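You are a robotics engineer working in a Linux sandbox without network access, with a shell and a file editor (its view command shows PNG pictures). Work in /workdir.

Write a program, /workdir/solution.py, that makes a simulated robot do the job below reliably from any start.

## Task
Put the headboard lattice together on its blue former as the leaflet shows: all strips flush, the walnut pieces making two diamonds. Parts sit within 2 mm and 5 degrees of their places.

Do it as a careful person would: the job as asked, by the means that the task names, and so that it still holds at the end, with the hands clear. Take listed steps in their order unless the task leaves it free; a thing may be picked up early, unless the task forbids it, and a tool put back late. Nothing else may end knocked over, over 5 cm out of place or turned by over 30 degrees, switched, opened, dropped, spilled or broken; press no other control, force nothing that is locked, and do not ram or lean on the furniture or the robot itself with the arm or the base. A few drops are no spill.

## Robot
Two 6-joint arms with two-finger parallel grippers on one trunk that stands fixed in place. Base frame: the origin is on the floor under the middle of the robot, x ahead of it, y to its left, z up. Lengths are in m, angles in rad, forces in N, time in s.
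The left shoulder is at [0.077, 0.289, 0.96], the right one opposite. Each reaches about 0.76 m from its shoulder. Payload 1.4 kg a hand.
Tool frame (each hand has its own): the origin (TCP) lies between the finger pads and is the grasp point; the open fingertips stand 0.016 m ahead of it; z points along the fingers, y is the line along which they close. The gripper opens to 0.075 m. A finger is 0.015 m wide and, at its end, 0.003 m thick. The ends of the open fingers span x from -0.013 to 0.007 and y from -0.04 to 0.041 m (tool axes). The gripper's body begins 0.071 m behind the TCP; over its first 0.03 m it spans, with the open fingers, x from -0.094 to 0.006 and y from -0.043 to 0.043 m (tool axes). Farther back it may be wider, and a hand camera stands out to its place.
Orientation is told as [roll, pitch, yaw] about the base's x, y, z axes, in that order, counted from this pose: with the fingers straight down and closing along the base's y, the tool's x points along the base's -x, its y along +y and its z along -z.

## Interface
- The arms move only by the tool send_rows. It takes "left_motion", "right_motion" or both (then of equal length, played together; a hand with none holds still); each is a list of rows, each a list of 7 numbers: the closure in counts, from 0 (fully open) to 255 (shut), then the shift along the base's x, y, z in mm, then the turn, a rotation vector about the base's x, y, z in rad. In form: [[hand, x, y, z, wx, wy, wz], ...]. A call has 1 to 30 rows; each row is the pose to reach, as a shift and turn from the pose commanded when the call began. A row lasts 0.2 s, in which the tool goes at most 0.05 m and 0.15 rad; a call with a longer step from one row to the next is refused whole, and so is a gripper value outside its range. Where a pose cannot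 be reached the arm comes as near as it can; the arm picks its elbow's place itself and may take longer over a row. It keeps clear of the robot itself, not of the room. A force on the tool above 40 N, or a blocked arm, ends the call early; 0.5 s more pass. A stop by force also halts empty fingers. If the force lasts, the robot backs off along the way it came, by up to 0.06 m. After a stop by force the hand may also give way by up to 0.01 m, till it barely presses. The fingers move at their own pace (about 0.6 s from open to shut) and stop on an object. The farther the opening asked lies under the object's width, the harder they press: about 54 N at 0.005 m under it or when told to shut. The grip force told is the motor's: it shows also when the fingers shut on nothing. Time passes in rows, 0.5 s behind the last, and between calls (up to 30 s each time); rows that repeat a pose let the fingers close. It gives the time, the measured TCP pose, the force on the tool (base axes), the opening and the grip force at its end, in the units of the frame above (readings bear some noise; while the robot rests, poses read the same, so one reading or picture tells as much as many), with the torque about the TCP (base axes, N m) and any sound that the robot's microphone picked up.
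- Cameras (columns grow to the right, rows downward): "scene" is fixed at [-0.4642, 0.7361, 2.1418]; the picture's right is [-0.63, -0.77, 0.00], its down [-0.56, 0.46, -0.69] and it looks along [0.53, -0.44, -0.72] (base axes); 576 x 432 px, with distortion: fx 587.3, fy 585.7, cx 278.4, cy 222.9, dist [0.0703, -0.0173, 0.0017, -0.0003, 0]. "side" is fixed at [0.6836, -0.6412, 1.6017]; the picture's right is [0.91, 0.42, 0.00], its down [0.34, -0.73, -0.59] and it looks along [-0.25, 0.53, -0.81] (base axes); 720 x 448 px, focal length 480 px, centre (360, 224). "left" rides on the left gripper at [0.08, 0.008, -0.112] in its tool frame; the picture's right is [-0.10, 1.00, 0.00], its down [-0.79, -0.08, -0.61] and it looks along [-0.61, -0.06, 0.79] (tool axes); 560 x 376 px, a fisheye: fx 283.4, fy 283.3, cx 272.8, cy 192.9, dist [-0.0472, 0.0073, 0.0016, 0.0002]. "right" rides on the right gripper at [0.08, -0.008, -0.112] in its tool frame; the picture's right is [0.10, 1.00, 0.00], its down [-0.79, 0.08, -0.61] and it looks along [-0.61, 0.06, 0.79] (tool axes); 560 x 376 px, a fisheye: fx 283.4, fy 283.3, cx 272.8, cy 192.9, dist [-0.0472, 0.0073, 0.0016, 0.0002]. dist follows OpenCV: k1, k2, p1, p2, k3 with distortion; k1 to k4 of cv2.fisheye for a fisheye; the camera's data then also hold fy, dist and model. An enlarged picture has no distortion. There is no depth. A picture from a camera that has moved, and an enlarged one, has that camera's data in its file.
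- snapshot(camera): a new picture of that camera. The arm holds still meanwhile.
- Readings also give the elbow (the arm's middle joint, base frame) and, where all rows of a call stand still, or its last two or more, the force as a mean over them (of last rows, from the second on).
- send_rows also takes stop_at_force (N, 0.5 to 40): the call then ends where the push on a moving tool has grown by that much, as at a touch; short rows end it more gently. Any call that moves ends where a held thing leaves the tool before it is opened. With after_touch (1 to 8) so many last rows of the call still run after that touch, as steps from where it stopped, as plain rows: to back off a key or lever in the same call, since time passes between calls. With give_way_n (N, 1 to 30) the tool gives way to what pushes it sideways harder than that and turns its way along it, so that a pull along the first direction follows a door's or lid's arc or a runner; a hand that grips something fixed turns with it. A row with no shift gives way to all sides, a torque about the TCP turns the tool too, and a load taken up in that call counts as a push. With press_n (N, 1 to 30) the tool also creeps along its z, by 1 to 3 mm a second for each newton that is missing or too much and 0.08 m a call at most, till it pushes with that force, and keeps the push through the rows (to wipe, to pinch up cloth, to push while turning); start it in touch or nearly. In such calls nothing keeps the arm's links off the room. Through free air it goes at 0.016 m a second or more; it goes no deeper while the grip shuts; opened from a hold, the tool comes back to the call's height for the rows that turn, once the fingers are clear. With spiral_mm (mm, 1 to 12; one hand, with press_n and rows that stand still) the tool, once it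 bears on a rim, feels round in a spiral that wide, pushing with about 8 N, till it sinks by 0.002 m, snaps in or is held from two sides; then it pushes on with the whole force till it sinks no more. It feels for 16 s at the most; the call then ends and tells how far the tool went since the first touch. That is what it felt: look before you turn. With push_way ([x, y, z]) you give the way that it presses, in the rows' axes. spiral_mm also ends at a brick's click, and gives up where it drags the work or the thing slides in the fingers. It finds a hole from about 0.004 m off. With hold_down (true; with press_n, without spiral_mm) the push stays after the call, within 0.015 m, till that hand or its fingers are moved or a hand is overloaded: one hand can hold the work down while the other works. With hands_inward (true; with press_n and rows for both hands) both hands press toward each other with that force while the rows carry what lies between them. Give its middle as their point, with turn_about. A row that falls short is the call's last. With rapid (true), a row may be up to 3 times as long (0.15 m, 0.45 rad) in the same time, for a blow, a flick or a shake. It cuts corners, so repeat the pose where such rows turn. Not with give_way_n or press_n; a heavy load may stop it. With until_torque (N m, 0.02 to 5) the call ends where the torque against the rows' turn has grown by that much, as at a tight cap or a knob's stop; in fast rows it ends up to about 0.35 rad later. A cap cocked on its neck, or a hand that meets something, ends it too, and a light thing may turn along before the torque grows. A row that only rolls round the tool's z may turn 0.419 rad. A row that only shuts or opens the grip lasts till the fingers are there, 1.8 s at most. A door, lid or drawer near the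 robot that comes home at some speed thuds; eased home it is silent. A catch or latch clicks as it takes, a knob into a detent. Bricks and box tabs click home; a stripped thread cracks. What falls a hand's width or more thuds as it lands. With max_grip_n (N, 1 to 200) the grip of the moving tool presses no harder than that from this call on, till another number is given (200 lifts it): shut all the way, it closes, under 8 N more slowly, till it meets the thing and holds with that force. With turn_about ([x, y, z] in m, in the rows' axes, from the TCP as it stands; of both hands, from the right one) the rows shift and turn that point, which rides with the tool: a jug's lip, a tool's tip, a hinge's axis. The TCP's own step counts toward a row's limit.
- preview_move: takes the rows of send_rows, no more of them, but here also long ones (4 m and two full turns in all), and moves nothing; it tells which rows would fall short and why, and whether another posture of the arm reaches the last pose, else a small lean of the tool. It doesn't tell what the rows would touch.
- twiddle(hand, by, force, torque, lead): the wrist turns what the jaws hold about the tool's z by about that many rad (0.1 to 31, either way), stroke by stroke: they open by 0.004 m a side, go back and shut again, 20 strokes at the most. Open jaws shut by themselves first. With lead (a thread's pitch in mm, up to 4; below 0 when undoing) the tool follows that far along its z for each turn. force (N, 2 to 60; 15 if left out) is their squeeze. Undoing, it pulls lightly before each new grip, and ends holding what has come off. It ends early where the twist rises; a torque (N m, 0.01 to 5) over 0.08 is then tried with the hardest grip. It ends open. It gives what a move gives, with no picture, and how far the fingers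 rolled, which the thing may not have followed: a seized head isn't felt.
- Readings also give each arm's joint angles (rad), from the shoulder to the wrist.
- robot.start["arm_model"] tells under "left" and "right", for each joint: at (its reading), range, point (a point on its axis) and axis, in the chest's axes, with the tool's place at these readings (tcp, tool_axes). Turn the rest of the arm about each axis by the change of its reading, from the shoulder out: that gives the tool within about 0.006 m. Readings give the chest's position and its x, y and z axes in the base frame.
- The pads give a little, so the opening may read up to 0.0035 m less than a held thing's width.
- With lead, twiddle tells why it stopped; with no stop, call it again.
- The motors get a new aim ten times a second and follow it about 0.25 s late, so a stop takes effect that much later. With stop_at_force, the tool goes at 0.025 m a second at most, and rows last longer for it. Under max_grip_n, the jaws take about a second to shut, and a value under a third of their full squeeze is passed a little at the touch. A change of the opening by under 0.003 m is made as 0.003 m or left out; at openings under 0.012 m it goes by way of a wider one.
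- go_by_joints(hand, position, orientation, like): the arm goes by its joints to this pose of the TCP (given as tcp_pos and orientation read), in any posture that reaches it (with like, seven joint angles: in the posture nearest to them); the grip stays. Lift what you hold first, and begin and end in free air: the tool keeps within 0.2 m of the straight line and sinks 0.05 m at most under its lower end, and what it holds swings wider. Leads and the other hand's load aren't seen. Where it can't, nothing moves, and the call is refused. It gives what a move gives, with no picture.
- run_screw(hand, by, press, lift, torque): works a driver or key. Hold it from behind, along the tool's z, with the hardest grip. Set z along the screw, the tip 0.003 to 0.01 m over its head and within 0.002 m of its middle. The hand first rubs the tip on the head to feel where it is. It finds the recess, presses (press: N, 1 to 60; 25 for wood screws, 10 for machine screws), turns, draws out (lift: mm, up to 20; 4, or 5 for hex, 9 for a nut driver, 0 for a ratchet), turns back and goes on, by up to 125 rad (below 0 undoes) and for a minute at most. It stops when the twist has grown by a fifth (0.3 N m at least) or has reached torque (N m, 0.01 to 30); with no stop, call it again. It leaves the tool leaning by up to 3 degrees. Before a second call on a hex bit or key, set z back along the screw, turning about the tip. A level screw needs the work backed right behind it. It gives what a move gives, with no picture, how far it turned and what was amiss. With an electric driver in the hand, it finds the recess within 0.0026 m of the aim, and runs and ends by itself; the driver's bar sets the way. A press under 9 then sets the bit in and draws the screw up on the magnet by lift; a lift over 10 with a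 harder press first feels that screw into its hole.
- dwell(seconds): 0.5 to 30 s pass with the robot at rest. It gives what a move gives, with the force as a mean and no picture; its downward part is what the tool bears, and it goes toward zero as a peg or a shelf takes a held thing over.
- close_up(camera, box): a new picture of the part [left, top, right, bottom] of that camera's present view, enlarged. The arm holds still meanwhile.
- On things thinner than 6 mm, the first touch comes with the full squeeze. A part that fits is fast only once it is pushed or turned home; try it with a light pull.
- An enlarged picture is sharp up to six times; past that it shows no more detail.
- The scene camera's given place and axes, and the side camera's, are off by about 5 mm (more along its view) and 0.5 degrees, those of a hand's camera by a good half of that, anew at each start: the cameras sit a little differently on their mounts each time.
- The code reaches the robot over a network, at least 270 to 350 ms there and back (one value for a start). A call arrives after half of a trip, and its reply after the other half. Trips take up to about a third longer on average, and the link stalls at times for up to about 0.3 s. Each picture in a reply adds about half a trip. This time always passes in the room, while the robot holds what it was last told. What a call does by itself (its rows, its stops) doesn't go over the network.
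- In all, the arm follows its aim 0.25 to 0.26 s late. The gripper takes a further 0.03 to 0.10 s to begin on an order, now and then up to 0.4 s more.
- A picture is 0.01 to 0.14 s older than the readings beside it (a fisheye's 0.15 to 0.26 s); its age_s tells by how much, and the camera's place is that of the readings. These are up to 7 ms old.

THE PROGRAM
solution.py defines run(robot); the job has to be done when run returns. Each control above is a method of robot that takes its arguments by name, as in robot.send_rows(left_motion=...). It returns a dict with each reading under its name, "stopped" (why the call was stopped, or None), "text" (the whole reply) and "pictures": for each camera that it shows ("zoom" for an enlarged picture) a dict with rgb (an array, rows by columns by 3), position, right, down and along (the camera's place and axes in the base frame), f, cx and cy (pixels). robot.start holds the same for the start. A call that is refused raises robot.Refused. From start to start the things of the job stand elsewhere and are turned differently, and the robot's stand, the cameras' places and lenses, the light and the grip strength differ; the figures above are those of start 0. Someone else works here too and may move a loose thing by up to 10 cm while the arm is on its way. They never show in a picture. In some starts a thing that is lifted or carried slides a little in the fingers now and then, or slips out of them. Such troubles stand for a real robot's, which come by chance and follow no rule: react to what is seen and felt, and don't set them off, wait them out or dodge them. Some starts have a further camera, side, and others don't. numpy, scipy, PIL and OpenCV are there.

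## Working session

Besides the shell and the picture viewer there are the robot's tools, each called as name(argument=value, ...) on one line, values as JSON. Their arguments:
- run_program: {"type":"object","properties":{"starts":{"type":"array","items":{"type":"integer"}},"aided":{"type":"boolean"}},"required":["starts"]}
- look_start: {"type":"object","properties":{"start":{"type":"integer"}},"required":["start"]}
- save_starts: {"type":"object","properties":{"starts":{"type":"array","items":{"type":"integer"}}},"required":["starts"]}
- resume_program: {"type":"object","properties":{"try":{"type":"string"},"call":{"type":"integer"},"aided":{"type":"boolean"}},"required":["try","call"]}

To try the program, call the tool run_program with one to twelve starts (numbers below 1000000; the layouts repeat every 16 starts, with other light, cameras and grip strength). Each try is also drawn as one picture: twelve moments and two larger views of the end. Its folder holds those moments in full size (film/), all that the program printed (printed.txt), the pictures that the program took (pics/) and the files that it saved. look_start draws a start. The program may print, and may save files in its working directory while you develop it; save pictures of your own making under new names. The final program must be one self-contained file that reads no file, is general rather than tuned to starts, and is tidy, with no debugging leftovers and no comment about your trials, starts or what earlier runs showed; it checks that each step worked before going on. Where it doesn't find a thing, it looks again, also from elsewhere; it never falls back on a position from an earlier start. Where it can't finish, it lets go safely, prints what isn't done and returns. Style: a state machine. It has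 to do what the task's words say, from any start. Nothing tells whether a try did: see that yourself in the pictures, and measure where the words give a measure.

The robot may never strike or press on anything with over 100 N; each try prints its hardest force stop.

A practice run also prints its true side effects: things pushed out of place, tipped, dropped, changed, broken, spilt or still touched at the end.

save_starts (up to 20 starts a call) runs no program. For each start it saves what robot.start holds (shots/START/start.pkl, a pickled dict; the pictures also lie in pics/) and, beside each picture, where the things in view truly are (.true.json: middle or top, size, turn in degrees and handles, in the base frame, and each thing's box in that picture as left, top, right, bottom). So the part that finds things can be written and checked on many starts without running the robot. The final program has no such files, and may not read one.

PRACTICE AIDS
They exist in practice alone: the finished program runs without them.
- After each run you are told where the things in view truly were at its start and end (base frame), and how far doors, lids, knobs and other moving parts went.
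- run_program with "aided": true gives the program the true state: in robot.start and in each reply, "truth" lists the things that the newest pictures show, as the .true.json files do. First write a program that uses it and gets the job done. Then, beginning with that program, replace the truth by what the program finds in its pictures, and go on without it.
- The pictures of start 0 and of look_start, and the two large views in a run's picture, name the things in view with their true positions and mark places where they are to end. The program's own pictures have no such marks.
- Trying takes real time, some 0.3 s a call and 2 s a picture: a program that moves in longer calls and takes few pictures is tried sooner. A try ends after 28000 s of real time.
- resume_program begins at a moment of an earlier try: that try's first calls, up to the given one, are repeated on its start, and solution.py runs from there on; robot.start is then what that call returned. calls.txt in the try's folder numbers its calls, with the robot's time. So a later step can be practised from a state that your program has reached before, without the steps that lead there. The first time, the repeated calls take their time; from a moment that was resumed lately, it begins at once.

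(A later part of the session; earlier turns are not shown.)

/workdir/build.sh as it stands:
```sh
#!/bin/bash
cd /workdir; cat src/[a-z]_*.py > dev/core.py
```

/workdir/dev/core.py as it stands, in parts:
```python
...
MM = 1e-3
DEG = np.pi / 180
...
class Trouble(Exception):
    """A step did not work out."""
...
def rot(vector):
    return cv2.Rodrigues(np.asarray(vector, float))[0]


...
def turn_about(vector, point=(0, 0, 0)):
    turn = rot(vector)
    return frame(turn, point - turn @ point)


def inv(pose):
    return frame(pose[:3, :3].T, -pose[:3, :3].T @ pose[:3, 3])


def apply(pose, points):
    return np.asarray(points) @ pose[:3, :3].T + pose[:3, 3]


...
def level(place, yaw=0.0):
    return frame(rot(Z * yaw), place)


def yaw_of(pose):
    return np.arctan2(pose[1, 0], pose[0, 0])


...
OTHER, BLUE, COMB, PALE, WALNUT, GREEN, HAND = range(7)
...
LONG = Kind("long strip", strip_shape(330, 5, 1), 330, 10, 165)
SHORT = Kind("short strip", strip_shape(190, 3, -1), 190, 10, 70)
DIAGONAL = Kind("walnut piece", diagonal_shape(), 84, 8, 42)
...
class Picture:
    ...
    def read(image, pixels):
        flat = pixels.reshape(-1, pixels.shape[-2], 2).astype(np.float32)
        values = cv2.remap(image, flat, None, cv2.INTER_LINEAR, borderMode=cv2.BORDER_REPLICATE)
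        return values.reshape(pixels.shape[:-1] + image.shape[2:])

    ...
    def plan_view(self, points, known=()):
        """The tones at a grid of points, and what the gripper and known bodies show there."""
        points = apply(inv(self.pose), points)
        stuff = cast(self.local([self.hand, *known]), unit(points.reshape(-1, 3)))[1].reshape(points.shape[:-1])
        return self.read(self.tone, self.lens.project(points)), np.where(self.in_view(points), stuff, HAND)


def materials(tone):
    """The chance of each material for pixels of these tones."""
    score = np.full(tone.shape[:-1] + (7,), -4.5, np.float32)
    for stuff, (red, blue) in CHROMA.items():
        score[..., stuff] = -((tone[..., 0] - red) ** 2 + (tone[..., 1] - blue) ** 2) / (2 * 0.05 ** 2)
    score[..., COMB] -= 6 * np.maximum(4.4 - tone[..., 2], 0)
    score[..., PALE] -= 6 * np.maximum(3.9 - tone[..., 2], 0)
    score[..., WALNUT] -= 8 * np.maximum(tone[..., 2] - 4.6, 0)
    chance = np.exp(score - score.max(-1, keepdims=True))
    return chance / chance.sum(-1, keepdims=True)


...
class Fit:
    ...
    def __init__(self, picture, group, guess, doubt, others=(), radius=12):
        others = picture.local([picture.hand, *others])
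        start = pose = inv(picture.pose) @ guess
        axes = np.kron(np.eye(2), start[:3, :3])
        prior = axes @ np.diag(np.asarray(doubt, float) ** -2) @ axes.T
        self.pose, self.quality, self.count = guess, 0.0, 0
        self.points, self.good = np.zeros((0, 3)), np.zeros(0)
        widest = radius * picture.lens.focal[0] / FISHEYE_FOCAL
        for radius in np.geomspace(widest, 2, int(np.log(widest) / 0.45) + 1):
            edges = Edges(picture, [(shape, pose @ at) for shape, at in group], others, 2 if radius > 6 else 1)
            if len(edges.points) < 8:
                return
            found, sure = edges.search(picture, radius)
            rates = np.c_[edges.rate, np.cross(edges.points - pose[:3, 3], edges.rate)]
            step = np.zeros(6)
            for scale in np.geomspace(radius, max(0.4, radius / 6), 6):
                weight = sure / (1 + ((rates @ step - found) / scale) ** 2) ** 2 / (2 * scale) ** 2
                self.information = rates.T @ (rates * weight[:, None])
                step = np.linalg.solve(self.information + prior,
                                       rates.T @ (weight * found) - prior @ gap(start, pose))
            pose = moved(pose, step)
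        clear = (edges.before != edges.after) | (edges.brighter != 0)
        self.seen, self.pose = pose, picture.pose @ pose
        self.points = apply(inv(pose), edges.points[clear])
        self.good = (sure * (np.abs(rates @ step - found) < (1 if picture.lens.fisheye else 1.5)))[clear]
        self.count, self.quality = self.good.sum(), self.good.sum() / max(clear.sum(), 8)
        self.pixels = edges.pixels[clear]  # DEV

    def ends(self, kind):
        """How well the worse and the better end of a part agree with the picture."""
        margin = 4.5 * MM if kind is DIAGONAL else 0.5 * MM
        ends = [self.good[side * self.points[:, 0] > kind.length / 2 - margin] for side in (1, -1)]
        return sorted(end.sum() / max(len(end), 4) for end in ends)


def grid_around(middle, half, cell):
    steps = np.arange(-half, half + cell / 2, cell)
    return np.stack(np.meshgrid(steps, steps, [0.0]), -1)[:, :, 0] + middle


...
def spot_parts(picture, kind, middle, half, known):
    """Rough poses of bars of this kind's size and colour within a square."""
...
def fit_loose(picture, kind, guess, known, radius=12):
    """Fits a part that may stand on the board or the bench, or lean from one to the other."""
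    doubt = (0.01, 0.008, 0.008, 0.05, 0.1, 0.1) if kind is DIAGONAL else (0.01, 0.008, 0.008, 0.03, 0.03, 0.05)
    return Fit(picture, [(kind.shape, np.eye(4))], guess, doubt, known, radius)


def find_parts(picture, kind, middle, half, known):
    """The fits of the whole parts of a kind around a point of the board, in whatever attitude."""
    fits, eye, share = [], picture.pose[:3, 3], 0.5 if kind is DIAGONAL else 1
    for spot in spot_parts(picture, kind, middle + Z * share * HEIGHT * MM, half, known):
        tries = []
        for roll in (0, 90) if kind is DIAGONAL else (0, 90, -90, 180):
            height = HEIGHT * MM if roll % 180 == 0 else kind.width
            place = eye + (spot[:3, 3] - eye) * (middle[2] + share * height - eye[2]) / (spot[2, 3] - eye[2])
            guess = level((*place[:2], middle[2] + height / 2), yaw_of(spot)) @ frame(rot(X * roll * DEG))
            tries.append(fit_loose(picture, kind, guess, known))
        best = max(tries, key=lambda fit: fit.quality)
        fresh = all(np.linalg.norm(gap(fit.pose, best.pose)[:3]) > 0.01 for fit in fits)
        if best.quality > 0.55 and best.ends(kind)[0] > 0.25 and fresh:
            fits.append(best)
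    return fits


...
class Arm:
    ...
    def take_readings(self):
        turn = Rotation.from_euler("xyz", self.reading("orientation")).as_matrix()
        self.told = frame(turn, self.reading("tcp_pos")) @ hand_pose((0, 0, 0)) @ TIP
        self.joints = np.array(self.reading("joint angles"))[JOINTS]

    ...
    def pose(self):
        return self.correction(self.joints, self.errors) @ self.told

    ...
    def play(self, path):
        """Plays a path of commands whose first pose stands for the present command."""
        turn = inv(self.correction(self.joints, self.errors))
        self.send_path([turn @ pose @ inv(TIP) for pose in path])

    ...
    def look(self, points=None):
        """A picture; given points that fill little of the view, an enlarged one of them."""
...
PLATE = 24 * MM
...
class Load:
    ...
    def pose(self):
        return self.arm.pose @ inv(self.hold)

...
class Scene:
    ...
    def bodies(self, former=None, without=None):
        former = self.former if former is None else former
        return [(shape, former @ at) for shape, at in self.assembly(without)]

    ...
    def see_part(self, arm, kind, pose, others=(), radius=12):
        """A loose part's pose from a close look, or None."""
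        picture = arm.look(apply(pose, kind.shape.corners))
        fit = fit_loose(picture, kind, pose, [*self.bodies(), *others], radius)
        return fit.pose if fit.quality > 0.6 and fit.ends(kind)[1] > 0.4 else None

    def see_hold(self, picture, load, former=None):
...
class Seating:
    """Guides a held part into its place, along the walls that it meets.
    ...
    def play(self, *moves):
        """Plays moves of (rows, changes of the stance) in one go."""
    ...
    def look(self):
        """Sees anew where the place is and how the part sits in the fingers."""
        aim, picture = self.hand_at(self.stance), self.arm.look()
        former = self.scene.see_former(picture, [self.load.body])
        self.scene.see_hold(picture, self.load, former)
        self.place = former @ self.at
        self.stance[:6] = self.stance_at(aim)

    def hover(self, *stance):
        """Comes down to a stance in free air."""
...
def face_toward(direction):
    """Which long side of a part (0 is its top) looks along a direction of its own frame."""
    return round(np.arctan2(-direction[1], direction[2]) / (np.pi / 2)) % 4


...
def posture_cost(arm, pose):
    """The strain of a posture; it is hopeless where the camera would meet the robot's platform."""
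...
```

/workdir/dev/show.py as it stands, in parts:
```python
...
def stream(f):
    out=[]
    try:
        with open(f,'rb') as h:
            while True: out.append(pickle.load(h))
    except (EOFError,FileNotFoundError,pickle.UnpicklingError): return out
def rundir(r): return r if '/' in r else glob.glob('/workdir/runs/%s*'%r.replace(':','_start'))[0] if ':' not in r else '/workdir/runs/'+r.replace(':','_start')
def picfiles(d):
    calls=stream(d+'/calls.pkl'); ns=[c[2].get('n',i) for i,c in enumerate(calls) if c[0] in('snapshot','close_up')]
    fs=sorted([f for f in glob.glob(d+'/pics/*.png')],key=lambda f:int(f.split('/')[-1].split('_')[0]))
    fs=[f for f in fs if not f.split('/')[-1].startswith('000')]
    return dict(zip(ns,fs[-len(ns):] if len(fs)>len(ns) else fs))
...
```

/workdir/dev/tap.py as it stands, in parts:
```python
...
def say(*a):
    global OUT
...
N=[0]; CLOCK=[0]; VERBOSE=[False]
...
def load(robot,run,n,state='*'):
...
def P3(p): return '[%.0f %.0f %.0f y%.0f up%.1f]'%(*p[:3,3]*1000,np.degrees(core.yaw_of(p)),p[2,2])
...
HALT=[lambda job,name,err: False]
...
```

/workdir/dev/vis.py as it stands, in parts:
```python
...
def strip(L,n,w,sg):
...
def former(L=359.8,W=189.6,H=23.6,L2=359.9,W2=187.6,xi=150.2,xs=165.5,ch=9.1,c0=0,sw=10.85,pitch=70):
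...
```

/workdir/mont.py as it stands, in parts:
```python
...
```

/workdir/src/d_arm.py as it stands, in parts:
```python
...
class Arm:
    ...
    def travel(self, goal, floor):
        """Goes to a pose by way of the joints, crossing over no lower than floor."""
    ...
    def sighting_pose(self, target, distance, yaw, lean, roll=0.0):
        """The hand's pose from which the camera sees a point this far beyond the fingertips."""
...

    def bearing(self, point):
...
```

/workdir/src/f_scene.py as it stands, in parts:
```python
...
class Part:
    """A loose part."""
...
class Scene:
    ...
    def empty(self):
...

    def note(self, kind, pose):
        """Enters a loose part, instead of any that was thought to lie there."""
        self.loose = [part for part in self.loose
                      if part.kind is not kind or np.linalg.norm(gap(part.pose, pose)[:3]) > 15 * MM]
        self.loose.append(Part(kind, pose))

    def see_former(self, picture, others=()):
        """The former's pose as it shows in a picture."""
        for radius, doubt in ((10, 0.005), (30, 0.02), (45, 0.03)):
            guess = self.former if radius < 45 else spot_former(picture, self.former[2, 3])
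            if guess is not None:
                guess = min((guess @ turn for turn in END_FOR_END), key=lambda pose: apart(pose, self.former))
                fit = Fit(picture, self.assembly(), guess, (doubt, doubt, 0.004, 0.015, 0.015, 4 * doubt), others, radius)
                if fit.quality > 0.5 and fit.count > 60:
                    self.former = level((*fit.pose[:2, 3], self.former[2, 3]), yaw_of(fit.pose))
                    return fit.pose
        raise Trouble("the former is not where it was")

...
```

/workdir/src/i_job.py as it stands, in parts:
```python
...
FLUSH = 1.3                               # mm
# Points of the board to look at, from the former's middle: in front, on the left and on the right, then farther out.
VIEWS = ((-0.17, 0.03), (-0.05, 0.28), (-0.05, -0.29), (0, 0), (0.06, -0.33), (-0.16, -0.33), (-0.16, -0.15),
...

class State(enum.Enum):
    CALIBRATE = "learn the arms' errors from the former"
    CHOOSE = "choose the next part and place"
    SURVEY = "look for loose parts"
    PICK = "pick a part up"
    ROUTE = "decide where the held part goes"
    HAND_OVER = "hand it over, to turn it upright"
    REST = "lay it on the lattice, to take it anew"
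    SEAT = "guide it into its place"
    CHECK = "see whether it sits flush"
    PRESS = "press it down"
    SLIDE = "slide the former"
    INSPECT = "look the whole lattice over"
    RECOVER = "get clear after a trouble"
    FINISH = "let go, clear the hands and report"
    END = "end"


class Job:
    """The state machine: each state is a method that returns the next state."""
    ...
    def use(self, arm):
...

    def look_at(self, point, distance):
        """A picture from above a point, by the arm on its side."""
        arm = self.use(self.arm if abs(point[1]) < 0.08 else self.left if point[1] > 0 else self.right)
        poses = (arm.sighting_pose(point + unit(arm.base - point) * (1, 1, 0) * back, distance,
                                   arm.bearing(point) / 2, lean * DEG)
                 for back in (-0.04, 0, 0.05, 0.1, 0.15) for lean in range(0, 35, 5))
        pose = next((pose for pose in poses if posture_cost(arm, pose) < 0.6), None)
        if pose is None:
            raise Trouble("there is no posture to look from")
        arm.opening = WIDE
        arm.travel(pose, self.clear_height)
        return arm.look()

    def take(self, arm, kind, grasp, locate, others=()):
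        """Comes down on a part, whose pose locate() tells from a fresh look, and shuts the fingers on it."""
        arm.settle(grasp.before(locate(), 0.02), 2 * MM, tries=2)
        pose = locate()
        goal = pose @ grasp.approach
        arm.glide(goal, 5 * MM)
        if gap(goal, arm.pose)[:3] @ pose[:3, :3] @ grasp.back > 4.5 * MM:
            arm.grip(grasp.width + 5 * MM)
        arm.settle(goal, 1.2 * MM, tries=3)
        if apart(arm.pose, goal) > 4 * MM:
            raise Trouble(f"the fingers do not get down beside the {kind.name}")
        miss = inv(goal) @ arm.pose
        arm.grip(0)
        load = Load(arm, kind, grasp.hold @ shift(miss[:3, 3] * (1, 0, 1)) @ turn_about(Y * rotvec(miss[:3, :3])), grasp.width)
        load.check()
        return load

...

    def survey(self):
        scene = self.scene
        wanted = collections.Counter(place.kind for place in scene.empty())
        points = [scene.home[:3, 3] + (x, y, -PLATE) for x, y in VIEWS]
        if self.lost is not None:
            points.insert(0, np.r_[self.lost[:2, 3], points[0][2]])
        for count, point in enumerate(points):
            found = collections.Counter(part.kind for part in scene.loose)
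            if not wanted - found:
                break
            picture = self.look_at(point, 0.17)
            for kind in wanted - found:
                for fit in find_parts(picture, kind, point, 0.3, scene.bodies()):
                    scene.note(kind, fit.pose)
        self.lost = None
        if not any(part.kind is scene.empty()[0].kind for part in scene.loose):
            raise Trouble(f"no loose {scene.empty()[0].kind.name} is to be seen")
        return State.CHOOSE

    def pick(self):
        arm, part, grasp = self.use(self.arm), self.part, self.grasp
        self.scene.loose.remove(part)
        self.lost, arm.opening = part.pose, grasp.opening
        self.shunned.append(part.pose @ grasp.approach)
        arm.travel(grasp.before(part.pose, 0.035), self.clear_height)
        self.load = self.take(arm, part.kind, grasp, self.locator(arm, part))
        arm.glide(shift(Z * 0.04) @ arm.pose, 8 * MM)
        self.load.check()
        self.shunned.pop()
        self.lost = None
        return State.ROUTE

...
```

```bash
cd /workdir; cat > dev/off.py <<'E'
"""offline: rebuild job + picture of a call"""
import sys,os,glob,json,pickle; sys.path.insert(0,'/workdir/dev'); os.environ['OMP_NUM_THREADS']='1'
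os.makedirs('/tmp/off',exist_ok=True); os.chdir('/tmp/off')
import tap,core,cv2,numpy as np
from core import *
from tap import P3,six
from show import stream,rundir,picfiles
tap.OUT=sys.stdout if os.environ.get('V') else open('/dev/null','w')
class Run:
    def __init__(s,r):
        s.d=rundir(r); s.calls={c[2]['n']:c for c in stream(s.d+'/calls.pkl')}; s.pf=picfiles(s.d)
        s.states=sorted((int(os.path.basename(f).split('_')[0]),os.path.getmtime(f),os.path.basename(f)[:-4].split('_',1)[1]) for f in glob.glob(s.d+'/st/*'))
        s.start=int(s.d.split('start')[-1])
    def state(s,n): return [t for t in s.states if t[0]<n][-1]
    def at(s,n):
        m,_,name=s.state(n); job,_=tap.load(s,os.path.basename(s.d),m,name); tap.N[0]=n
        for k in range(m+1,n+1):
            if s.calls[k][0]=='send_rows':
                job.left.readings.update(s.calls[k][2]); getattr(job,list(s.calls[k][1])[0][:-7]).take_readings()
        name,kw,r=s.calls[n]; arm=getattr(job,kw['camera']); data=dict(list(r['pictures'].values())[0]); data['rgb']=cv2.imread(s.pf[n])[...,::-1].copy()
        s.snapshot=lambda **k:dict(pictures={kw['camera']:data})
        return job,arm,arm.look()
    def pics(s,state): return [n for n in s.pf if s.state(n)[2]==state]
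def truth(st):
    T={}
    for f in glob.glob('/workdir/shots/%d/pics/*.true.json'%(st%16)):
        for t in json.load(open(f))['things']: T[tuple(t['centre'])]=t
    return [(LONG if 'long' in t['name'] else SHORT if 'short' in t['name'] else DIAGONAL,np.array(c),t['yaw']) for c,t in T.items()]
E
cat > t15.py <<'E'
import sys; sys.path.insert(0,'/workdir/dev')
from off import *
np.set_printoptions(precision=2)
ims=[]
for r,n in (('021:6',45),('021:6',34),('021:10',32),('021:10',37)):
    R=Run(r); job,arm,pic=R.at(n)
    ch=materials(pic.tone); pal=np.array([(0,0,0),(255,0,0),(0,128,255),(255,255,255),(0,0,200),(0,150,0),(90,90,90)])
    ims+= [pic.rgb[...,::-1],(ch@pal).astype(np.uint8)]
    if n==45: print(arm.cast_of_light,pic.tone[50:58:2,130],pic.tone[205,125],pic.tone[200,128])
cv2.imwrite('/workdir/v/a.png',np.vstack([np.hstack([i[:290] for i in ims[:2]]+[ims[3][:290]]),np.hstack([i[:290] for i in (ims[5],ims[6],ims[7])])]))
E
python t15.py
```

```text
[ 0.05 -0.04] [[ 0.16 -0.09  4.6 ]
 [ 0.19 -0.1   4.7 ]
 [ 0.19 -0.1   4.72]
 [ 0.06 -0.1   4.75]] [ 0.21 -0.13  4.52] [ 0.2  -0.15  4.46]
```

View /workdir/v/a.png

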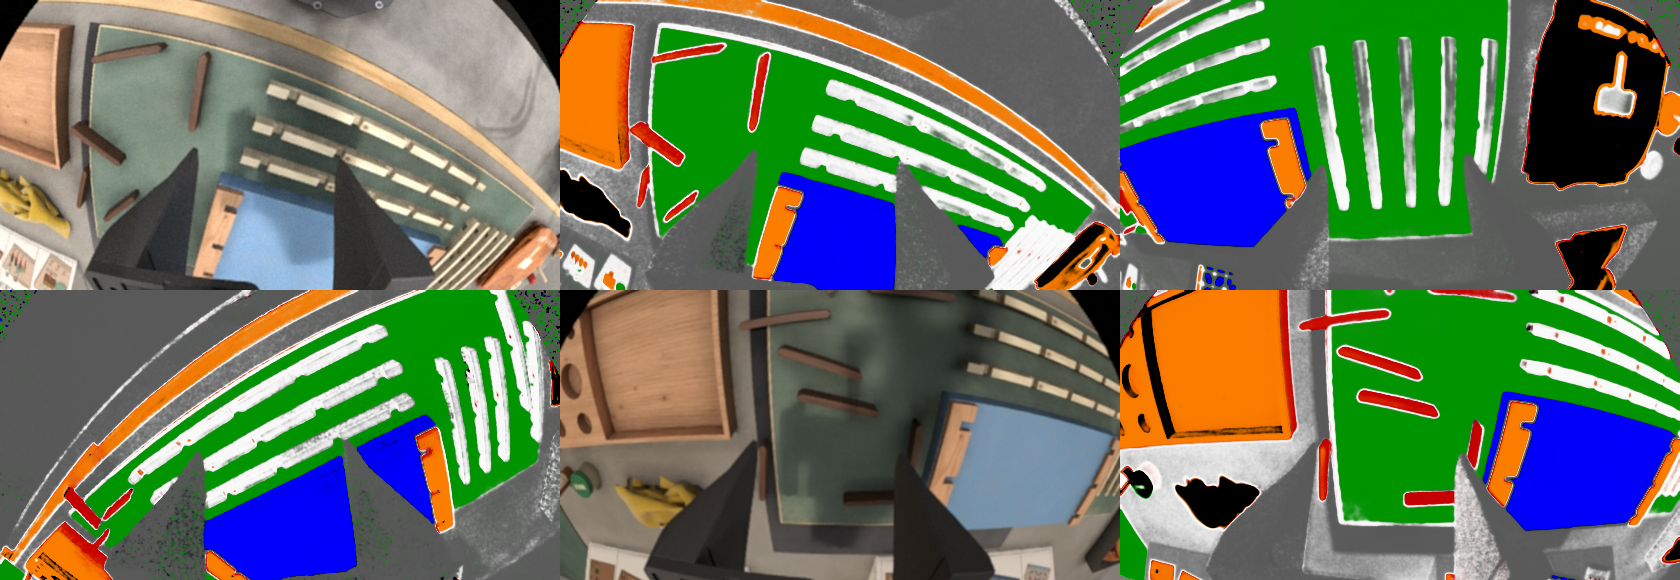

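```bash
cd /workdir; cat > t15.py <<'E'
import sys; sys.path.insert(0,'/workdir/dev')
from off import *
R=Run('021:6'); job,arm,pic=R.at(45); sc=job.scene; pt=sc.home[:3,3]+(-.16,-.15,-PLATE)
for spot in spot_parts(pic,DIAGONAL,pt+Z*.01,0.3,sc.bodies()):
    f=fit_loose(pic,DIAGONAL,level((*spot[:2,3],pt[2]+.01),yaw_of(spot)),sc.bodies()); print(P3(spot),P3(f.pose),'%.2f'%f.quality,f.ends(DIAGONAL))
job,arm,pic=R.at(34); pt=sc.home[:3,3]+(-.05,.28,-PLATE)
for spot in spot_parts(pic,SHORT,pt+Z*.02,0.3,sc.bodies()):
  for roll in (0,np.pi):
    f=fit_loose(pic,SHORT,level((*spot[:2,3],pt[2]+.01),yaw_of(spot))@turn_about(X*roll),sc.bodies()); print(P3(spot),P3(f.pose),'%.2f'%f.quality,f.ends(SHORT))
E
python t15.py
```

```text
[563 -318 748 y-19 up1.0] [561 -318 744 y-16 up1.0] 0.81 [np.float64(0.46470710761197676), np.float64(1.0)]
[385 -178 748 y3 up1.0] [386 -177 744 y5 up1.0] 0.84 [np.float64(0.46305099319319415), np.float64(0.8578236398008245)]
[480 -280 748 y57 up1.0] [480 -289 745 y64 up1.0] 0.79 [np.float64(0.027920475588074693), np.float64(0.8510274971674361)]
[363 -268 748 y-74 up1.0] [361 -262 745 y-72 up1.0] 0.44 [np.float64(0.280424999263873), np.float64(0.5714285714285714)]
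[480 -303 748 y74 up1.0] [482 -296 741 y70 up1.0] 0.79 [np.float64(0.24415041108522467), np.float64(0.6338949809159077)]
[390 -340 748 y-3 up1.0] [391 -346 750 y-1 up1.0] 0.36 [np.float64(0.15761353661010702), np.float64(0.22204920779466494)]
[438 -340 748 y8 up1.0] [442 -344 752 y5 up1.0] 0.34 [np.float64(0.1576381655123213), np.float64(0.186438385005231)]
[485 -340 748 y-8 up1.0] [486 -346 750 y-4 up1.0] 0.44 [np.float64(0.10207529808261934), np.float64(0.960520213842392)]
[458 -323 748 y46 up1.0] [460 -320 748 y47 up1.0] 0.17 [np.float64(0.025380655292430363), np.float64(0.17827484338472502)]
[483 -253 748 y-85 up1.0] [484 -252 748 y-85 up1.0] 0.09 [np.float64(0.0), np.float64(0.11184050480140108)]
[508 -290 748 y-41 up1.0] [511 -289 748 y-39 up1.0] 0.14 [np.float64(0.18853323403343927), np.float64(0.5)]
[503 -310 748 y3 up1.0] [505 -309 748 y2 up1.0] 0.20 [np.float64(0.16496809390582481), np.float64(0.2668998238559449)]
[505 270 758 y-1 up1.0] [507 268 746 y-0 up1.0] 0.84 [np.float64(0.46455617826973283), np.float64(0.6666666666666666)]
[505 270 758 y-1 up1.0] [498 267 745 y-0 up-1.0] 0.55 [np.float64(0.0), np.float64(0.2240790130358775)]
[508 385 758 y2 up1.0] [507 387 748 y-0 up1.0] 0.77 [np.float64(0.4141182948804829), np.float64(1.0)]
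[508 385 758 y2 up1.0] [506 387 748 y-0 up-1.0] 0.58 [np.float64(0.0), np.float64(1.0)]
[435 125 758 y-90 up1.0] [438 121 745 y-90 up1.0] 0.80 [np.float64(0.1740944506111667), np.float64(0.8992836117744446)]
[435 125 758 y-90 up1.0] [439 120 743 y-90 up-1.0] 0.88 [np.float64(0.17402582536341096), np.float64(0.8398389875888824)]
[505 310 758 y-1 up1.0] [506 308 748 y-0 up1.0] 0.78 [np.float64(0.6537345838086932), np.float64(1.0)]
[505 310 758 y-1 up1.0] [506 308 747 y-0 up-1.0] 0.63 [np.float64(0.6047265831073338), np.float64(1.0)]
[398 125 758 y-90 up1.0] [397 121 746 y-90 up1.0] 0.79 [np.float64(0.29201830061675715), np.float64(0.8063802998700041)]
[398 125 758 y-90 up1.0] [397 121 745 y-90 up-1.0] 0.79 [np.float64(0.2570507595936457), np.float64(0.7200081549198007)]
[505 350 758 y-1 up1.0] [506 347 748 y-0 up1.0] 0.70 [np.float64(0.6370654533512369), np.float64(0.9488190948963166)]
[505 350 758 y-1 up1.0] [506 347 748 y-0 up-1.0] 0.64 [np.float64(0.6459593323145418), np.float64(0.9521063605944317)]
[358 125 758 y-90 up1.0] [357 123 749 y-90 up1.0] 0.81 [np.float64(0.3698859071557732), np.float64(0.9532185891287978)]
[358 125 758 y-90 up1.0] [357 123 746 y-90 up-1.0] 0.82 [np.float64(0.28832715650399526), np.float64(0.8276164829730988)]
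[590 262 758 y-8 up1.0] [592 262 749 y-6 up1.0] 0.16 [np.float64(0.0), np.float64(0.05662134722313366)]
[590 262 758 y-8 up1.0] [587 261 748 y-5 up-1.0] 0.18 [np.float64(0.0), np.float64(0.12252602473681079)]
[458 422 758 y4 up1.0] [459 421 748 y5 up1.0] 0.16 [np.float64(0.0), np.float64(0.0)]
[458 422 758 y4 up1.0] [460 422 748 y6 up-1.0] 0.17 [np.float64(0.0), np.float64(0.0)]
[590 310 758 y2 up1.0] [581 308 750 y0 up1.0] 0.45 [np.float64(0.0), np.float64(0.11975541193715489)]
[590 310 758 y2 up1.0] [580 308 749 y-0 up-1.0] 0.37 [np.float64(0.0), np.float64(0.0)]
[593 390 758 y6 up1.0] [594 387 748 y-0 up1.0] 0.44 [np.float64(0.0), np.float64(0.10526315789473684)]
[593 390 758 y6 up1.0] [585 387 747 y0 up-1.0] 0.37 [np.float64(0.0), np.float64(0.0)]
[608 272 758 y6 up1.0] [606 268 748 y0 up1.0] 0.38 [np.float64(0.0), np.float64(0.11266568821175138)]
[608 272 758 y6 up1.0] [603 268 748 y0 up-1.0] 0.33 [np.float64(0.0), np.float64(0.0)]
```

```bash
cd /workdir; python - <<'E'
p='src/c_vision.py'; s=open(p).read()
a=s.index('    def ends(self, kind):'); b=s.index('def grid_around')
s=s[:a].rstrip()+'\n\n\n'+s[b:]
s=s.replace('''        self.points, self.good = np.zeros((0, 3)), np.zeros(0)
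''','')
s=s.replace('''        self.points = apply(inv(pose), edges.points[clear])
        self.good = (sure * (np.abs(rates @ step - found) < (1 if picture.lens.fisheye else 1.5)))[clear]
        self.count, self.quality = self.good.sum(), self.good.sum() / max(clear.sum(), 8)
        self.pixels = edges.pixels[clear]  # DEV
''','''        good = (sure * (np.abs(rates @ step - found) < (1 if picture.lens.fisheye else 1.5)))[clear]
        self.count, self.quality = good.sum(), good.sum() / max(clear.sum(), 8)
        self.pixels, self.good = edges.pixels[clear], good  # DEV
''')
s=s.replace('''    chance = np.exp(score - score.max''','''    score[..., HAND] -= 10 * np.maximum(tone[..., 2] - 5.3, 0)
    chance = np.exp(score - score.max''')
s=s.replace('''def find_parts(''','''def end_marks(picture, kind, pose, known):
    """For each end of a part, how clearly its wood stops there (about 1), or nan where that is hidden."""
    marks, bodies = [], [*known, (kind.shape, pose)]
    for side in (1, -1):
        points = np.array([[(side * (kind.length / 2 + along * MM), y * MM, z * MM) for y in (-2, 2) for z in (-8, 0, 8)]
                           for along in (-14, -10, -6, 5, 8, 11)])
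        tone, stuff = picture.plan_view(apply(pose, points), bodies)
        chance = materials(tone)
        wood = chance[..., kind.stuff] + chance[..., COMB]
        inner, outer = wood[:3][stuff[:3] == kind.stuff], wood[3:][~np.isin(stuff[3:], (HAND, COMB, kind.stuff))]
        marks.append(inner.mean() - outer.mean() if min(len(inner), len(outer)) > 2 else np.nan)
    return np.array(marks)


def find_parts(''')
s=s.replace("if best.quality > 0.55 and best.ends(kind)[0] > 0.25 and fresh:","if fresh and best.quality > 0.42 and (end_marks(picture, kind, best.pose, known) > 0.35).all():")
open(p,'w').write(s)
p='src/f_scene.py'; s=open(p).read()
s=s.replace('''        fit = fit_loose(picture, kind, pose, [*self.bodies(), *others], radius)
        return fit.pose if fit.quality > 0.6 and fit.ends(kind)[1] > 0.4 else None
''','''        known = [*self.bodies(), *others]
        fit = fit_loose(picture, kind, pose, known, radius)
        return fit.pose if fit.quality > 0.5 and (end_marks(picture, kind, fit.pose, known) > 0.35).any() else None
''')
open(p,'w').write(s)
E
./build.sh; cat > t15.py <<'E'
import sys; sys.path.insert(0,'/workdir/dev')
from off import *
import core
for r in sys.argv[1:]:
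  R=Run(r); T=truth(R.start)
  for n in R.pics('survey'):
    job,arm,pic=R.at(n); sc=job.scene
    ray=pic.pose[:3,2]; pt=pic.pose[:3,3]+ray*(sc.former[2,3]-PLATE-pic.pose[2,3])/ray[2]; out=[]
    for kind in (LONG,SHORT,DIAGONAL):
        for f in core.find_parts(pic,kind,pt,0.33,sc.bodies()):
            d=min(np.linalg.norm(c[:2]-f.pose[:2,3]) for k,c,y in T if k is kind)
            out.append(kind.name[0]+('%.2f'%f.quality)[1:]+'/%.1f'%end_marks(pic,kind,f.pose,sc.bodies()).min()+('' if face_toward(f.pose[2])==0 else 'F%d'%face_toward(f.pose[2]))+('' if d<.022 else '!!'+P3(f.pose)))
    print(r,n,*out)
E
python t15.py 021:6 021:10
```

```text
021:6 32 l.87/0.9 l.86/0.8 s.90/0.9 s.94/0.9 s.91/0.9 s.87/0.9 w.71/0.8
021:6 34 s.93/0.8 s.93/0.7 s.93/0.6 s.91/0.6
021:6 37 w.78/0.9 w.81/0.8 w.88/1.0 w.78/0.8 w.79/1.0
021:6 39 s.44/0.9 s.59/0.5 s.45/0.6 w.65/0.7 w.65/0.6
021:6 41 w.87/1.0 w.82/1.0 w.77/1.0 w.71/0.8 w.74/1.0
021:6 43 l.80/0.4 s.69/0.4F2!![354 -29 751 y-90 up-1.0] w.80/0.9 w.70/0.9 w.88/1.0 w.64/0.9 w.80/0.7 w.63/1.0
021:6 45 l.86/0.7 l.89/0.8 l.87/0.8 w.81/0.7 w.85/0.8 w.76/0.7 w.45/0.8
021:6 48 s.83/0.7 s.85/0.7
021:6 50
021:6 53 w.71/0.8 w.68/0.8 w.59/1.0
021:6 56 s.96/1.0 s.95/1.0 s.95/0.9 s.93/0.9
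021:10 32 l.91/0.7 s.92/0.9 s.92/0.9 s.90/0.9 w.76/0.7
021:10 34 s.95/0.9 s.96/1.0 s.00/1.0
021:10 37 w.83/1.0 w.91/0.9 w.78/0.9 w.85/0.9
021:10 39 s.58/0.9 s.54/0.9 s.65/0.7 s.53/0.4 w.83/0.8
021:10 41 w.94/1.0 w.84/0.9 w.86/1.0
```

```bash
cd /workdir; python - <<'E'
p='src/c_vision.py'; s=open(p).read()
s=s.replace("best.pose, known) > 0.35).all()","best.pose, known) > 0.45).all()")
open(p,'w').write(s)
p='src/f_scene.py'; s=open(p).read()
a=s.index('    def note('); b=s.index('    def see_former')
s=s[:a]+'''    def note(self, kind, pose):
        """Enters a loose part, instead of any that was thought to lie there; a long strip's end is no short strip."""
        def covers(part, other):
            return (np.abs(apply(inv(part.pose), other.pose[:3, 3])) < (part.kind.length / 3, 0.012, 0.012)).all()

        new = Part(kind, pose)
        if not any(kind is SHORT and part.kind is LONG and covers(part, new) for part in self.loose):
            self.loose = [part for part in self.loose if not covers(new, part)] + [new]

'''+s[b:]
open(p,'w').write(s)
p='src/i_job.py'; s=open(p).read()
a=s.index('# Points of the board'); b=s.index('class State')
s=s[:a]+'''# Points of the board to look at, from the former's middle: all round it first, then wherever a part may have got to.
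VIEWS = ((-0.12, -0.3), (0.04, -0.26), (-0.17, 0), (-0.03, 0.29),
         (0, 0), (0, -0.38), (-0.16, -0.16), (-0.15, 0.3), (0.05, 0.38), (-0.1, -0.48), (-0.05, 0.48))


'''+s[b:]
a=s.index('    def look_at'); b=s.index('    def take(')
s=s[:a]+'''    def look_at(self, point, distance):
        """A picture from above a point, by the arm on its side, with the narrowed fingers out of the way."""
        arm = self.use(self.arm if abs(point[1]) < 0.08 else self.left if point[1] > 0 else self.right)
        yaw = arm.bearing(point) / 2
        poses = [arm.sighting_pose(point + rot(Z * yaw) @ X * ahead, distance, yaw, lean * DEG)
                 for ahead in (0.08, 0.04, 0.12, 0, -0.05, -0.1) for lean in range(-10, 35, 5)]
        arm.opening = 13 * MM
        arm.travel(min(poses, key=lambda pose: max(0.5, posture_cost(arm, pose))), self.clear_height)
        return arm.look()

'''+s[b:]
a=s.index('    def survey'); b=s.index('    def pick(')
s=s[:a]+'''    def survey(self):
        scene, needed = self.scene, self.scene.empty()[0].kind
        wanted = collections.Counter(place.kind for place in scene.empty())
        points = [scene.home[:3, 3] + (x, y, -PLATE) for x, y in VIEWS]
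        if self.lost is not None:
            points.insert(0, np.r_[self.lost[:2, 3], points[0][2]])
        for count, point in enumerate(points):
            found = collections.Counter(part.kind for part in scene.loose)
            if found[needed] and count >= 4 or found[needed] >= wanted[needed] and scene.filled:
                break
            picture = self.look_at(point, 0.19)
            for kind in wanted:
                for fit in find_parts(picture, kind, point, 0.3, scene.bodies()):
                    scene.note(kind, fit.pose)
        self.lost = None
        if not any(part.kind is needed for part in scene.loose):
            raise Trouble(f"no loose {needed.name} is to be seen")
        return State.CHOOSE

'''+s[b:]
open(p,'w').write(s)
E
./build.sh; cat > solution.py <<'E'
import sys; sys.path.insert(0,'/workdir/dev')
from tap import *
@guard
def run(robot):
    HALT[0]=lambda job,name,err: err is not None
    core.Job(robot).run()
E
cp solution.py dev/sol_halt.py
```

```text
(no output)
```

run_program(starts=[10,6])

```text
start 10: the program ran to its end; ended at 297 s after 116 calls; force stops 0; side effects: none; picture: runs/023_start10/film.png
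truly, at the start (base frame, m): long lattice strip middle [0.25, -0.05, 0.749], turned -90.0 degrees; long lattice strip middle [0.291, -0.05, 0.749], turned -90.0 degrees; long lattice strip middle [0.332, -0.05, 0.749], turned -90.0 degrees; short lattice strip middle [0.4, 0.166, 0.749], turned -90.0 degrees; short lattice strip middle [0.4, 0.206, 0.749], turned -90.0 degrees; short lattice strip middle [0.4, 0.246, 0.749], turned -90.0 degrees; short lattice strip middle [0.332, 0.289, 0.749], turned 97.0 degrees; short lattice strip middle [0.4, 0.326, 0.749], turned -90.0 degrees; walnut diagonal middle [0.302, -0.392, 0.749], turned 97.0 degrees; walnut diagonal middle [0.48, -0.424, 0.74], turned -7.0 degrees; walnut diagonal middle [0.238, -0.348, 0.749], turned 173.0 degrees; walnut diagonal middle [0.345, -0.358, 0.749], turned 72.0 degrees; walnut diagonal middle [0.268, -0.279, 0.749], turned -86.0 degrees; walnut diagonal middle [0.51, -0.285, 0.749], turned -86.0 degrees; walnut diagonal middle [0.387, -0.339, 0.749], turned -102.0 degrees; walnut diagonal middle [0.444, -0.252, 0.749], turned -177.0 degrees
truly, at the end (base frame, m): long lattice strip middle [0.392, -0.051, 0.774], turned -90.0 degrees; long lattice strip middle [0.462, -0.051, 0.774], turned -90.0 degrees; long lattice strip middle [0.532, -0.051, 0.774], turned -90.0 degrees; short lattice strip middle [0.4, 0.166, 0.749], turned -90.0 degrees; short lattice strip middle [0.4, 0.206, 0.749], turned -90.0 degrees; short lattice strip middle [0.4, 0.246, 0.749], turned -90.0 degrees; short lattice strip middle [0.332, 0.289, 0.749], turned 97.0 degrees; short lattice strip middle [0.4, 0.326, 0.749], turned -90.0 degrees; walnut diagonal middle [0.302, -0.392, 0.749], turned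 97.0 degrees; walnut diagonal middle [0.48, -0.424, 0.74], turned -7.0 degrees; walnut diagonal middle [0.238, -0.348, 0.749], turned 173.0 degrees; walnut diagonal middle [0.345, -0.358, 0.749], turned 72.0 degrees; walnut diagonal middle [0.268, -0.279, 0.749], turned -86.0 degrees; walnut diagonal middle [0.51, -0.285, 0.749], turned -86.0 degrees; walnut diagonal middle [0.387, -0.339, 0.749], turned -102.0 degrees; walnut diagonal middle [0.444, -0.252, 0.749], turned -177.0 degrees

start 6: the program ran to its end; ended at 785 s after 318 calls; force stops 0; side effects: la brace2 is still touched; picture: runs/023_start6/film.png
truly, at the start (base frame, m): long lattice strip middle [0.35, 0.05, 0.749], turned -90.0 degrees; long lattice strip middle [0.391, 0.05, 0.749], turned -90.0 degrees; long lattice strip middle [0.432, 0.05, 0.749], turned -90.0 degrees; short lattice strip middle [0.5, 0.266, 0.749], turned -90.0 degrees; short lattice strip middle [0.5, 0.306, 0.749], turned -90.0 degrees; short lattice strip middle [0.5, 0.346, 0.749], turned -90.0 degrees; short lattice strip middle [0.5, 0.386, 0.749], turned -90.0 degrees; short lattice strip middle [0.5, 0.426, 0.749], turned -90.0 degrees; walnut diagonal middle [0.377, -0.177, 0.749], turned 5.0 degrees; walnut diagonal middle [0.588, -0.17, 0.749], turned 4.0 degrees; walnut diagonal middle [0.353, -0.262, 0.749], turned -71.0 degrees; walnut diagonal middle [0.471, -0.29, 0.749], turned 67.0 degrees; walnut diagonal middle [0.566, -0.256, 0.749], turned -38.0 degrees; walnut diagonal middle [0.56, -0.206, 0.749], turned 0.0 degrees; walnut diagonal middle [0.561, -0.324, 0.74], turned 165.0 degrees; walnut diagonal middle [0.646, -0.254, 0.749], turned 103.0 degrees
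truly, at the end (base frame, m): long lattice strip middle [0.542, 0.05, 0.774], turned -90.0 degrees; long lattice strip middle [0.402, 0.05, 0.774], turned -90.0 degrees; long lattice strip middle [0.472, 0.05, 0.774], turned -90.0 degrees; short lattice strip middle [0.472, 0.05, 0.774], turned -90.0 degrees; short lattice strip middle [0.471, 0.12, 0.774], turned -90.0 degrees; short lattice strip middle [0.472, -0.02, 0.774], turned -90.0 degrees; short lattice strip middle [0.471, 0.19, 0.774], turned -90.0 degrees; short lattice strip middle [0.473, -0.09, 0.774], turned -90.0 degrees; walnut diagonal middle [0.376, -0.177, 0.749], turned 5.0 degrees; walnut diagonal middle [0.587, -0.17, 0.749], turned 4.0 degrees; walnut diagonal middle [0.435, -0.055, 0.789], turned 134.0 degrees; walnut diagonal middle [0.47, -0.29, 0.749], turned 67.0 degrees; walnut diagonal middle [0.565, -0.256, 0.749], turned -38.0 degrees; walnut diagonal middle [0.559, -0.206, 0.749], turned 0.0 degrees; walnut diagonal middle [0.561, -0.324, 0.74], turned 165.0 degrees; walnut diagonal middle [0.645, -0.254, 0.749], turned 103.0 degrees
```

```bash
cd /workdir; for s in 10 6; do grep -v "part  q\|found" runs/023_start$s/out.txt | cut -c1-130 | tail -42; done
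```

```text
#40 CHOOSE 0.1s long strip [328 -45 748 y89 up1.0] along -35 dir [ 0.  -0.3 -0.9]
#40 PICK right t104
#50   took  w 58.1 -1.6 0.0 -1.3 | 0.0 -0.2 0.0
#52 SEAT right t126 long strip at x 70, y 0
#54   look  x -8.7 A -6.2  30.9 B -5.3  48.4 r -6.5  q 0.83 0.61 dF [ 0.9 -0.4  0.1] dH -0.0 0.3 0.1 | 0.2 -0.0 0.2
#56   play  x -4.6 A -0.3   5.1 B -6.2  17.7 r -6.2  f -0.4 -1.8  0.7
#57   play  x  2.7 A -1.0   0.9 B -7.1   9.8 r -4.2  f -1.4  2.9 -0.5
#58   play  x  1.2 A -0.6  -0.2 B -0.9   8.1 r -3.8  f -3.2 -3.4  3.2
#59   play  x  2.1 A  1.0  -0.0 B  5.4   6.4 r -3.5  f -3.3 -3.8  2.7
#60   play  x  5.0 A -0.8   1.6 B -3.4  -1.2 r  0.2  f -1.3  6.0  1.0
#61   play  x  0.6 A -0.6   0.5 B  0.2  -0.3 r  0.0  f  1.7  3.4  1.3
#63 CHECK right t167
#65   place long strip at x 70, y 0 [ 0.1 -0.2] q 0.82 0.81
#65 CHOOSE 0.1s long strip [287 -45 748 y89 up1.0] along -35 dir [ 0.  0. -1.]
#65 PICK right t168
#74   took  w 58.4 0.3 0.0 -1.7 | 0.0 0.2 0.0
#76 SEAT right t185 long strip at x 0, y 0
#78   look  x -5.3 A -9.2  32.8 B -8.1  43.6 r -6.4  q 0.77 0.80 dF [-0.6  0.2  0. ] dH 0.0 0.1 -0.0 | 0.0 -0.2 0.0
#80   play  x -4.6 A  0.5   5.5 B -5.9  20.3 r -6.1  f -1.2 -3.4  0.9
#81   play  x  2.6 A  0.5   1.4 B -6.1  10.0 r -4.1  f -2.1  1.9  0.2
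#82   play  x  1.8 A  1.5   0.6 B  4.4   6.7 r -3.2  f -2.5 -1.9  3.0
#83   play  x  1.1 A  1.8   0.7 B  6.4   6.8 r -3.3  f -4.4 -4.7  2.6
#84   play  x  4.2 A -0.9   1.0 B -2.6  -1.0 r  0.2  f -5.9 -1.3  1.1
#85   play  x  0.2 A -0.2   0.2 B  1.1   0.5 r  0.4  f  1.0  1.1  1.1
#87 CHECK right t226
#89   place long strip at x 0, y 0 [-0.   0.2] q 0.85 0.85
#89 CHOOSE 0.1s long strip [246 -44 749 y-91 up1.0] along 35 dir [-0.  -0.2 -1. ]
#89 PICK right t227
#98   took  w 58.1 -0.2 0.0 -1.6 | -0.0 -0.3 -0.0
#100 SEAT right t244 long strip at x -70, y 0
#102  look  x -8.8 A -7.6  30.7 B -4.6  45.9 r -6.0  q 0.81 0.83 dF [ 0.3 -0.8 -0.2] dH 0.0 -0.0 -0.0 | 0.0 0.1 0.0
#104  play  x -4.2 A  0.9   1.8 B -4.3  14.7 r -5.7  f -1.7 -3.7  0.3
#105  play  x  2.6 A  0.0   2.2 B -6.2   9.5 r -4.2  f -1.1  2.2  0.1
#106  play  x  1.3 A  0.9   2.4 B  5.0   6.7 r -3.1  f -0.7 -0.2  2.5
#107  play  x  0.6 A  1.2   2.0 B  6.8   7.1 r -3.1  f -4.1 -4.8  2.2
#108  play  x  3.5 A -1.2   1.6 B -1.9  -1.6 r  0.4  f -2.6  4.6  1.7
#109  play  x -0.1 A -0.3   1.0 B  2.0  -0.6 r  0.5  f  0.8  0.1  2.2
#111 CHECK right t284
#113  place long strip at x -70, y 0 [0.6 0.1] q 0.84 0.84
#113 CHOOSE 0.1s short strip [398 168 743 y-1 up1.0] along -35 dir [ 0.3  0.  -1. ]
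#113 PICK left t286
#116 TROUBLE in pick : the short strip is not where it was
#204  place short strip at x 0, y 70 [-0.1  0.1] q 0.90 0.90
#204 CHOOSE 0.1s short strip [506 346 746 y-1 up1.0] along -35 dir [ 0.3  0.  -1. ]
#204 PICK left t487
#213  took  w 9.0 -0.7 0.0 0.8 | 0.0 -0.0 0.0
#215 SEAT left t504 short strip at x 0, y -70
#217  look  x -6.3 A -2.8  41.1 B -3.2  43.3 r -5.1  q 0.86 0.77 dF [ 1.1 -1.2  1.9] dH 0.5 0.0 -0.7 | 0.1 0.6 -0.0
#219  play  x -3.2 A  3.6  12.6 B  4.9  12.0 r -1.0  f  4.5  1.5  1.7
#220  play  x  3.2 A  1.0   4.7 B  1.3   0.6 r -0.0  f -0.2  2.1  0.6
#221  play  x  0.7 A  0.7   3.3 B  1.2   3.0 r -0.3  f -1.9 -1.4  3.4
#224 CHECK left t533
#226  place short strip at x 0, y -70 [-0.5 -1. ] q 0.89 0.89
#226 CHOOSE 0.0s short strip [506 386 746 y-1 up1.0] along -35 dir [ 0.1  0.  -1. ]
#226 PICK left t534
#236  took  w 9.0 -0.2 0.0 0.3 | 0.0 -0.2 0.0
#238 SEAT left t553 short strip at x 0, y 140
#240  look  x-10.2 A -3.3  43.0 B -4.1  44.6 r -4.5  q 0.85 0.99 dF [-2.6  0.3 -0.7] dH 0.1 0.1 -1.1 | 0.1 -0.2 -0.1
#242  play  x -3.2 A  3.2  10.3 B  4.3   9.6 r -1.1  f  3.0 -0.7  1.1
#243  play  x  2.5 A -0.4   2.0 B -0.2  -1.3 r -0.5  f -2.4  0.4  0.7
#244  play  x -0.3 A -0.5   0.3 B  0.1   0.3 r -0.5  f -1.8  0.0  2.4
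#247 CHECK left t582
#249  place short strip at x 0, y 140 [-0.2 -0. ] q 0.85 0.85
#249 SURVEY left t583
#277 CHOOSE 0.1s short strip [507 426 744 y-0 up1.0] along -35 dir [ 0.5  0.  -0.9]
#277 PICK left t671
#284  took  w 9.0 -0.3 0.0 -0.1 | 0.0 0.3 0.0
#286 SEAT left t688 short strip at x 0, y -140
#288  look  x -4.8 A  0.4  40.0 B -0.8  40.4 r -4.3  q 0.81 0.82 dF [ 2.6 -0.9  3.5] dH -0.2 -0.2 0.3 | 0.1 -0.1 -0.3
#290  play  x -4.2 A  3.8   9.6 B  4.0   9.2 r -0.6  f  1.8  1.3  0.5
#291  play  x  0.1 A -1.0   2.3 B -1.0   0.5 r -0.1  f -5.3 -2.5  0.6
#292  play  x -1.6 A -1.0   0.5 B -0.3   0.9 r -0.3  f  1.0  1.5  1.3
#295 CHECK left t718
#297  place short strip at x 0, y -140 [ 0.2 -0.4] q 0.91 0.91
#297 CHOOSE 0.2s walnut piece [358 -261 746 y-71 up1.0] along 0 dir [ 0.1  0.  -1. ]
#297 PICK right t720
#306  took  w 7.0 -0.3 0.0 0.9 | 0.0 -0.2 0.0
#308 SEAT right t744 walnut piece at x -35, y -105
#311  look  x-11.6 A -1.5  41.2 B -2.7  47.5 r  0.6  q 0.89 0.79 dF [-4.7  3.5  0.1] dH -0.0 0.1 0.5 | 0.0 -0.3 -0.1
#315  play  x  2.8 A -1.2  15.9 B -2.6  20.8 r -3.5  f -3.6 -0.7 -0.0
#316  play  x  3.2 A -1.1  15.5 B  0.8  18.7 r -3.7  f -3.8 -1.8  0.7
#317  play  x  3.8 A  0.2  15.2 B -2.2  17.6 r  2.4  f -3.8  2.8  0.7
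#318  play  x  4.2 A -1.2  14.5 B  1.8  17.6 r -3.5  f -5.3 -1.0  0.9
#318 TROUBLE in seat : the walnut piece does not go in
```

```bash
cd /workdir; grep -B1 -A3 "^#11[456]" runs/023_start10/out.txt | tail -4 | cut -c1-150; grep found runs/023_start10/out.txt | cut -c1-230 | grep -v "s$"; cat > solution.py <<'E'
import sys; sys.path.insert(0,'/workdir/dev')
from tap import *
from core import *
def zoom(s):
    s.arm.look(apply(s.place,DIAGONAL.shape.corners)*1)
def trial(s,k):
    s.hover(-5, 0, 25, -2, 31, 0)
    s.play((8, dict(x=-5, ya=0, yb=-2, za=13, zb=19, roll=-3, fzb=-0.5)), (12, dict(x=1, fx=2)))
    if k==0: zoom(s)
    s.play((4, dict(za=12, zb=16, fzb=-1.5,fx=1.2)), (16, dict(yb=2)))
    if k==0: zoom(s)
    s.play((6, dict(yb=0,roll=0,x=0,fx=0.3,za=11,zb=13,fza=-.5)))
    if k==0: zoom(s)
    s.play((8, dict(za=24,zb=28,fza=0,fzb=0,fx=0)))
@guard
def run(robot):
    job,state=load(robot,'023_start6',308,'seat')
    for k,signs in enumerate(((1,1),(1,-1),(-1,1),(-1,-1))):
        say(signs); trial(Seating(job.scene,job.load,job.where,signs),k)
E
```

```text
#113 PICK left t286
#116  part  q 0.51 1.5 -0.4 1.3 | 0.4 -0.2 0.0 REJECTED
#116 TROUBLE in pick : the short strip is not where it was
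#33  found walnut piece 0.4s [377 -338 748 y78 up1.0]0.85 [435 -251 746 y3 up1.0]0.84 [335 -356 747 y71 up1.0]0.49 [292 -391 745 y-83 up1.0]0.86
#35  found walnut piece 0.4s [504 -284 747 y-86 up1.0]0.91 [473 -421 746 y-7 up1.0]0.72 [439 -251 746 y3 up1.0]0.73
#37  found long strip 2.1s [328 -45 748 y89 up1.0]0.79 [287 -45 748 y89 up1.0]0.81 [246 -44 749 y-91 up1.0]0.61
#37  found walnut piece 0.5s [381 -335 747 y79 up1.0]0.87
#40  found short strip 1.1s [398 168 743 y-1 up1.0]0.94
```

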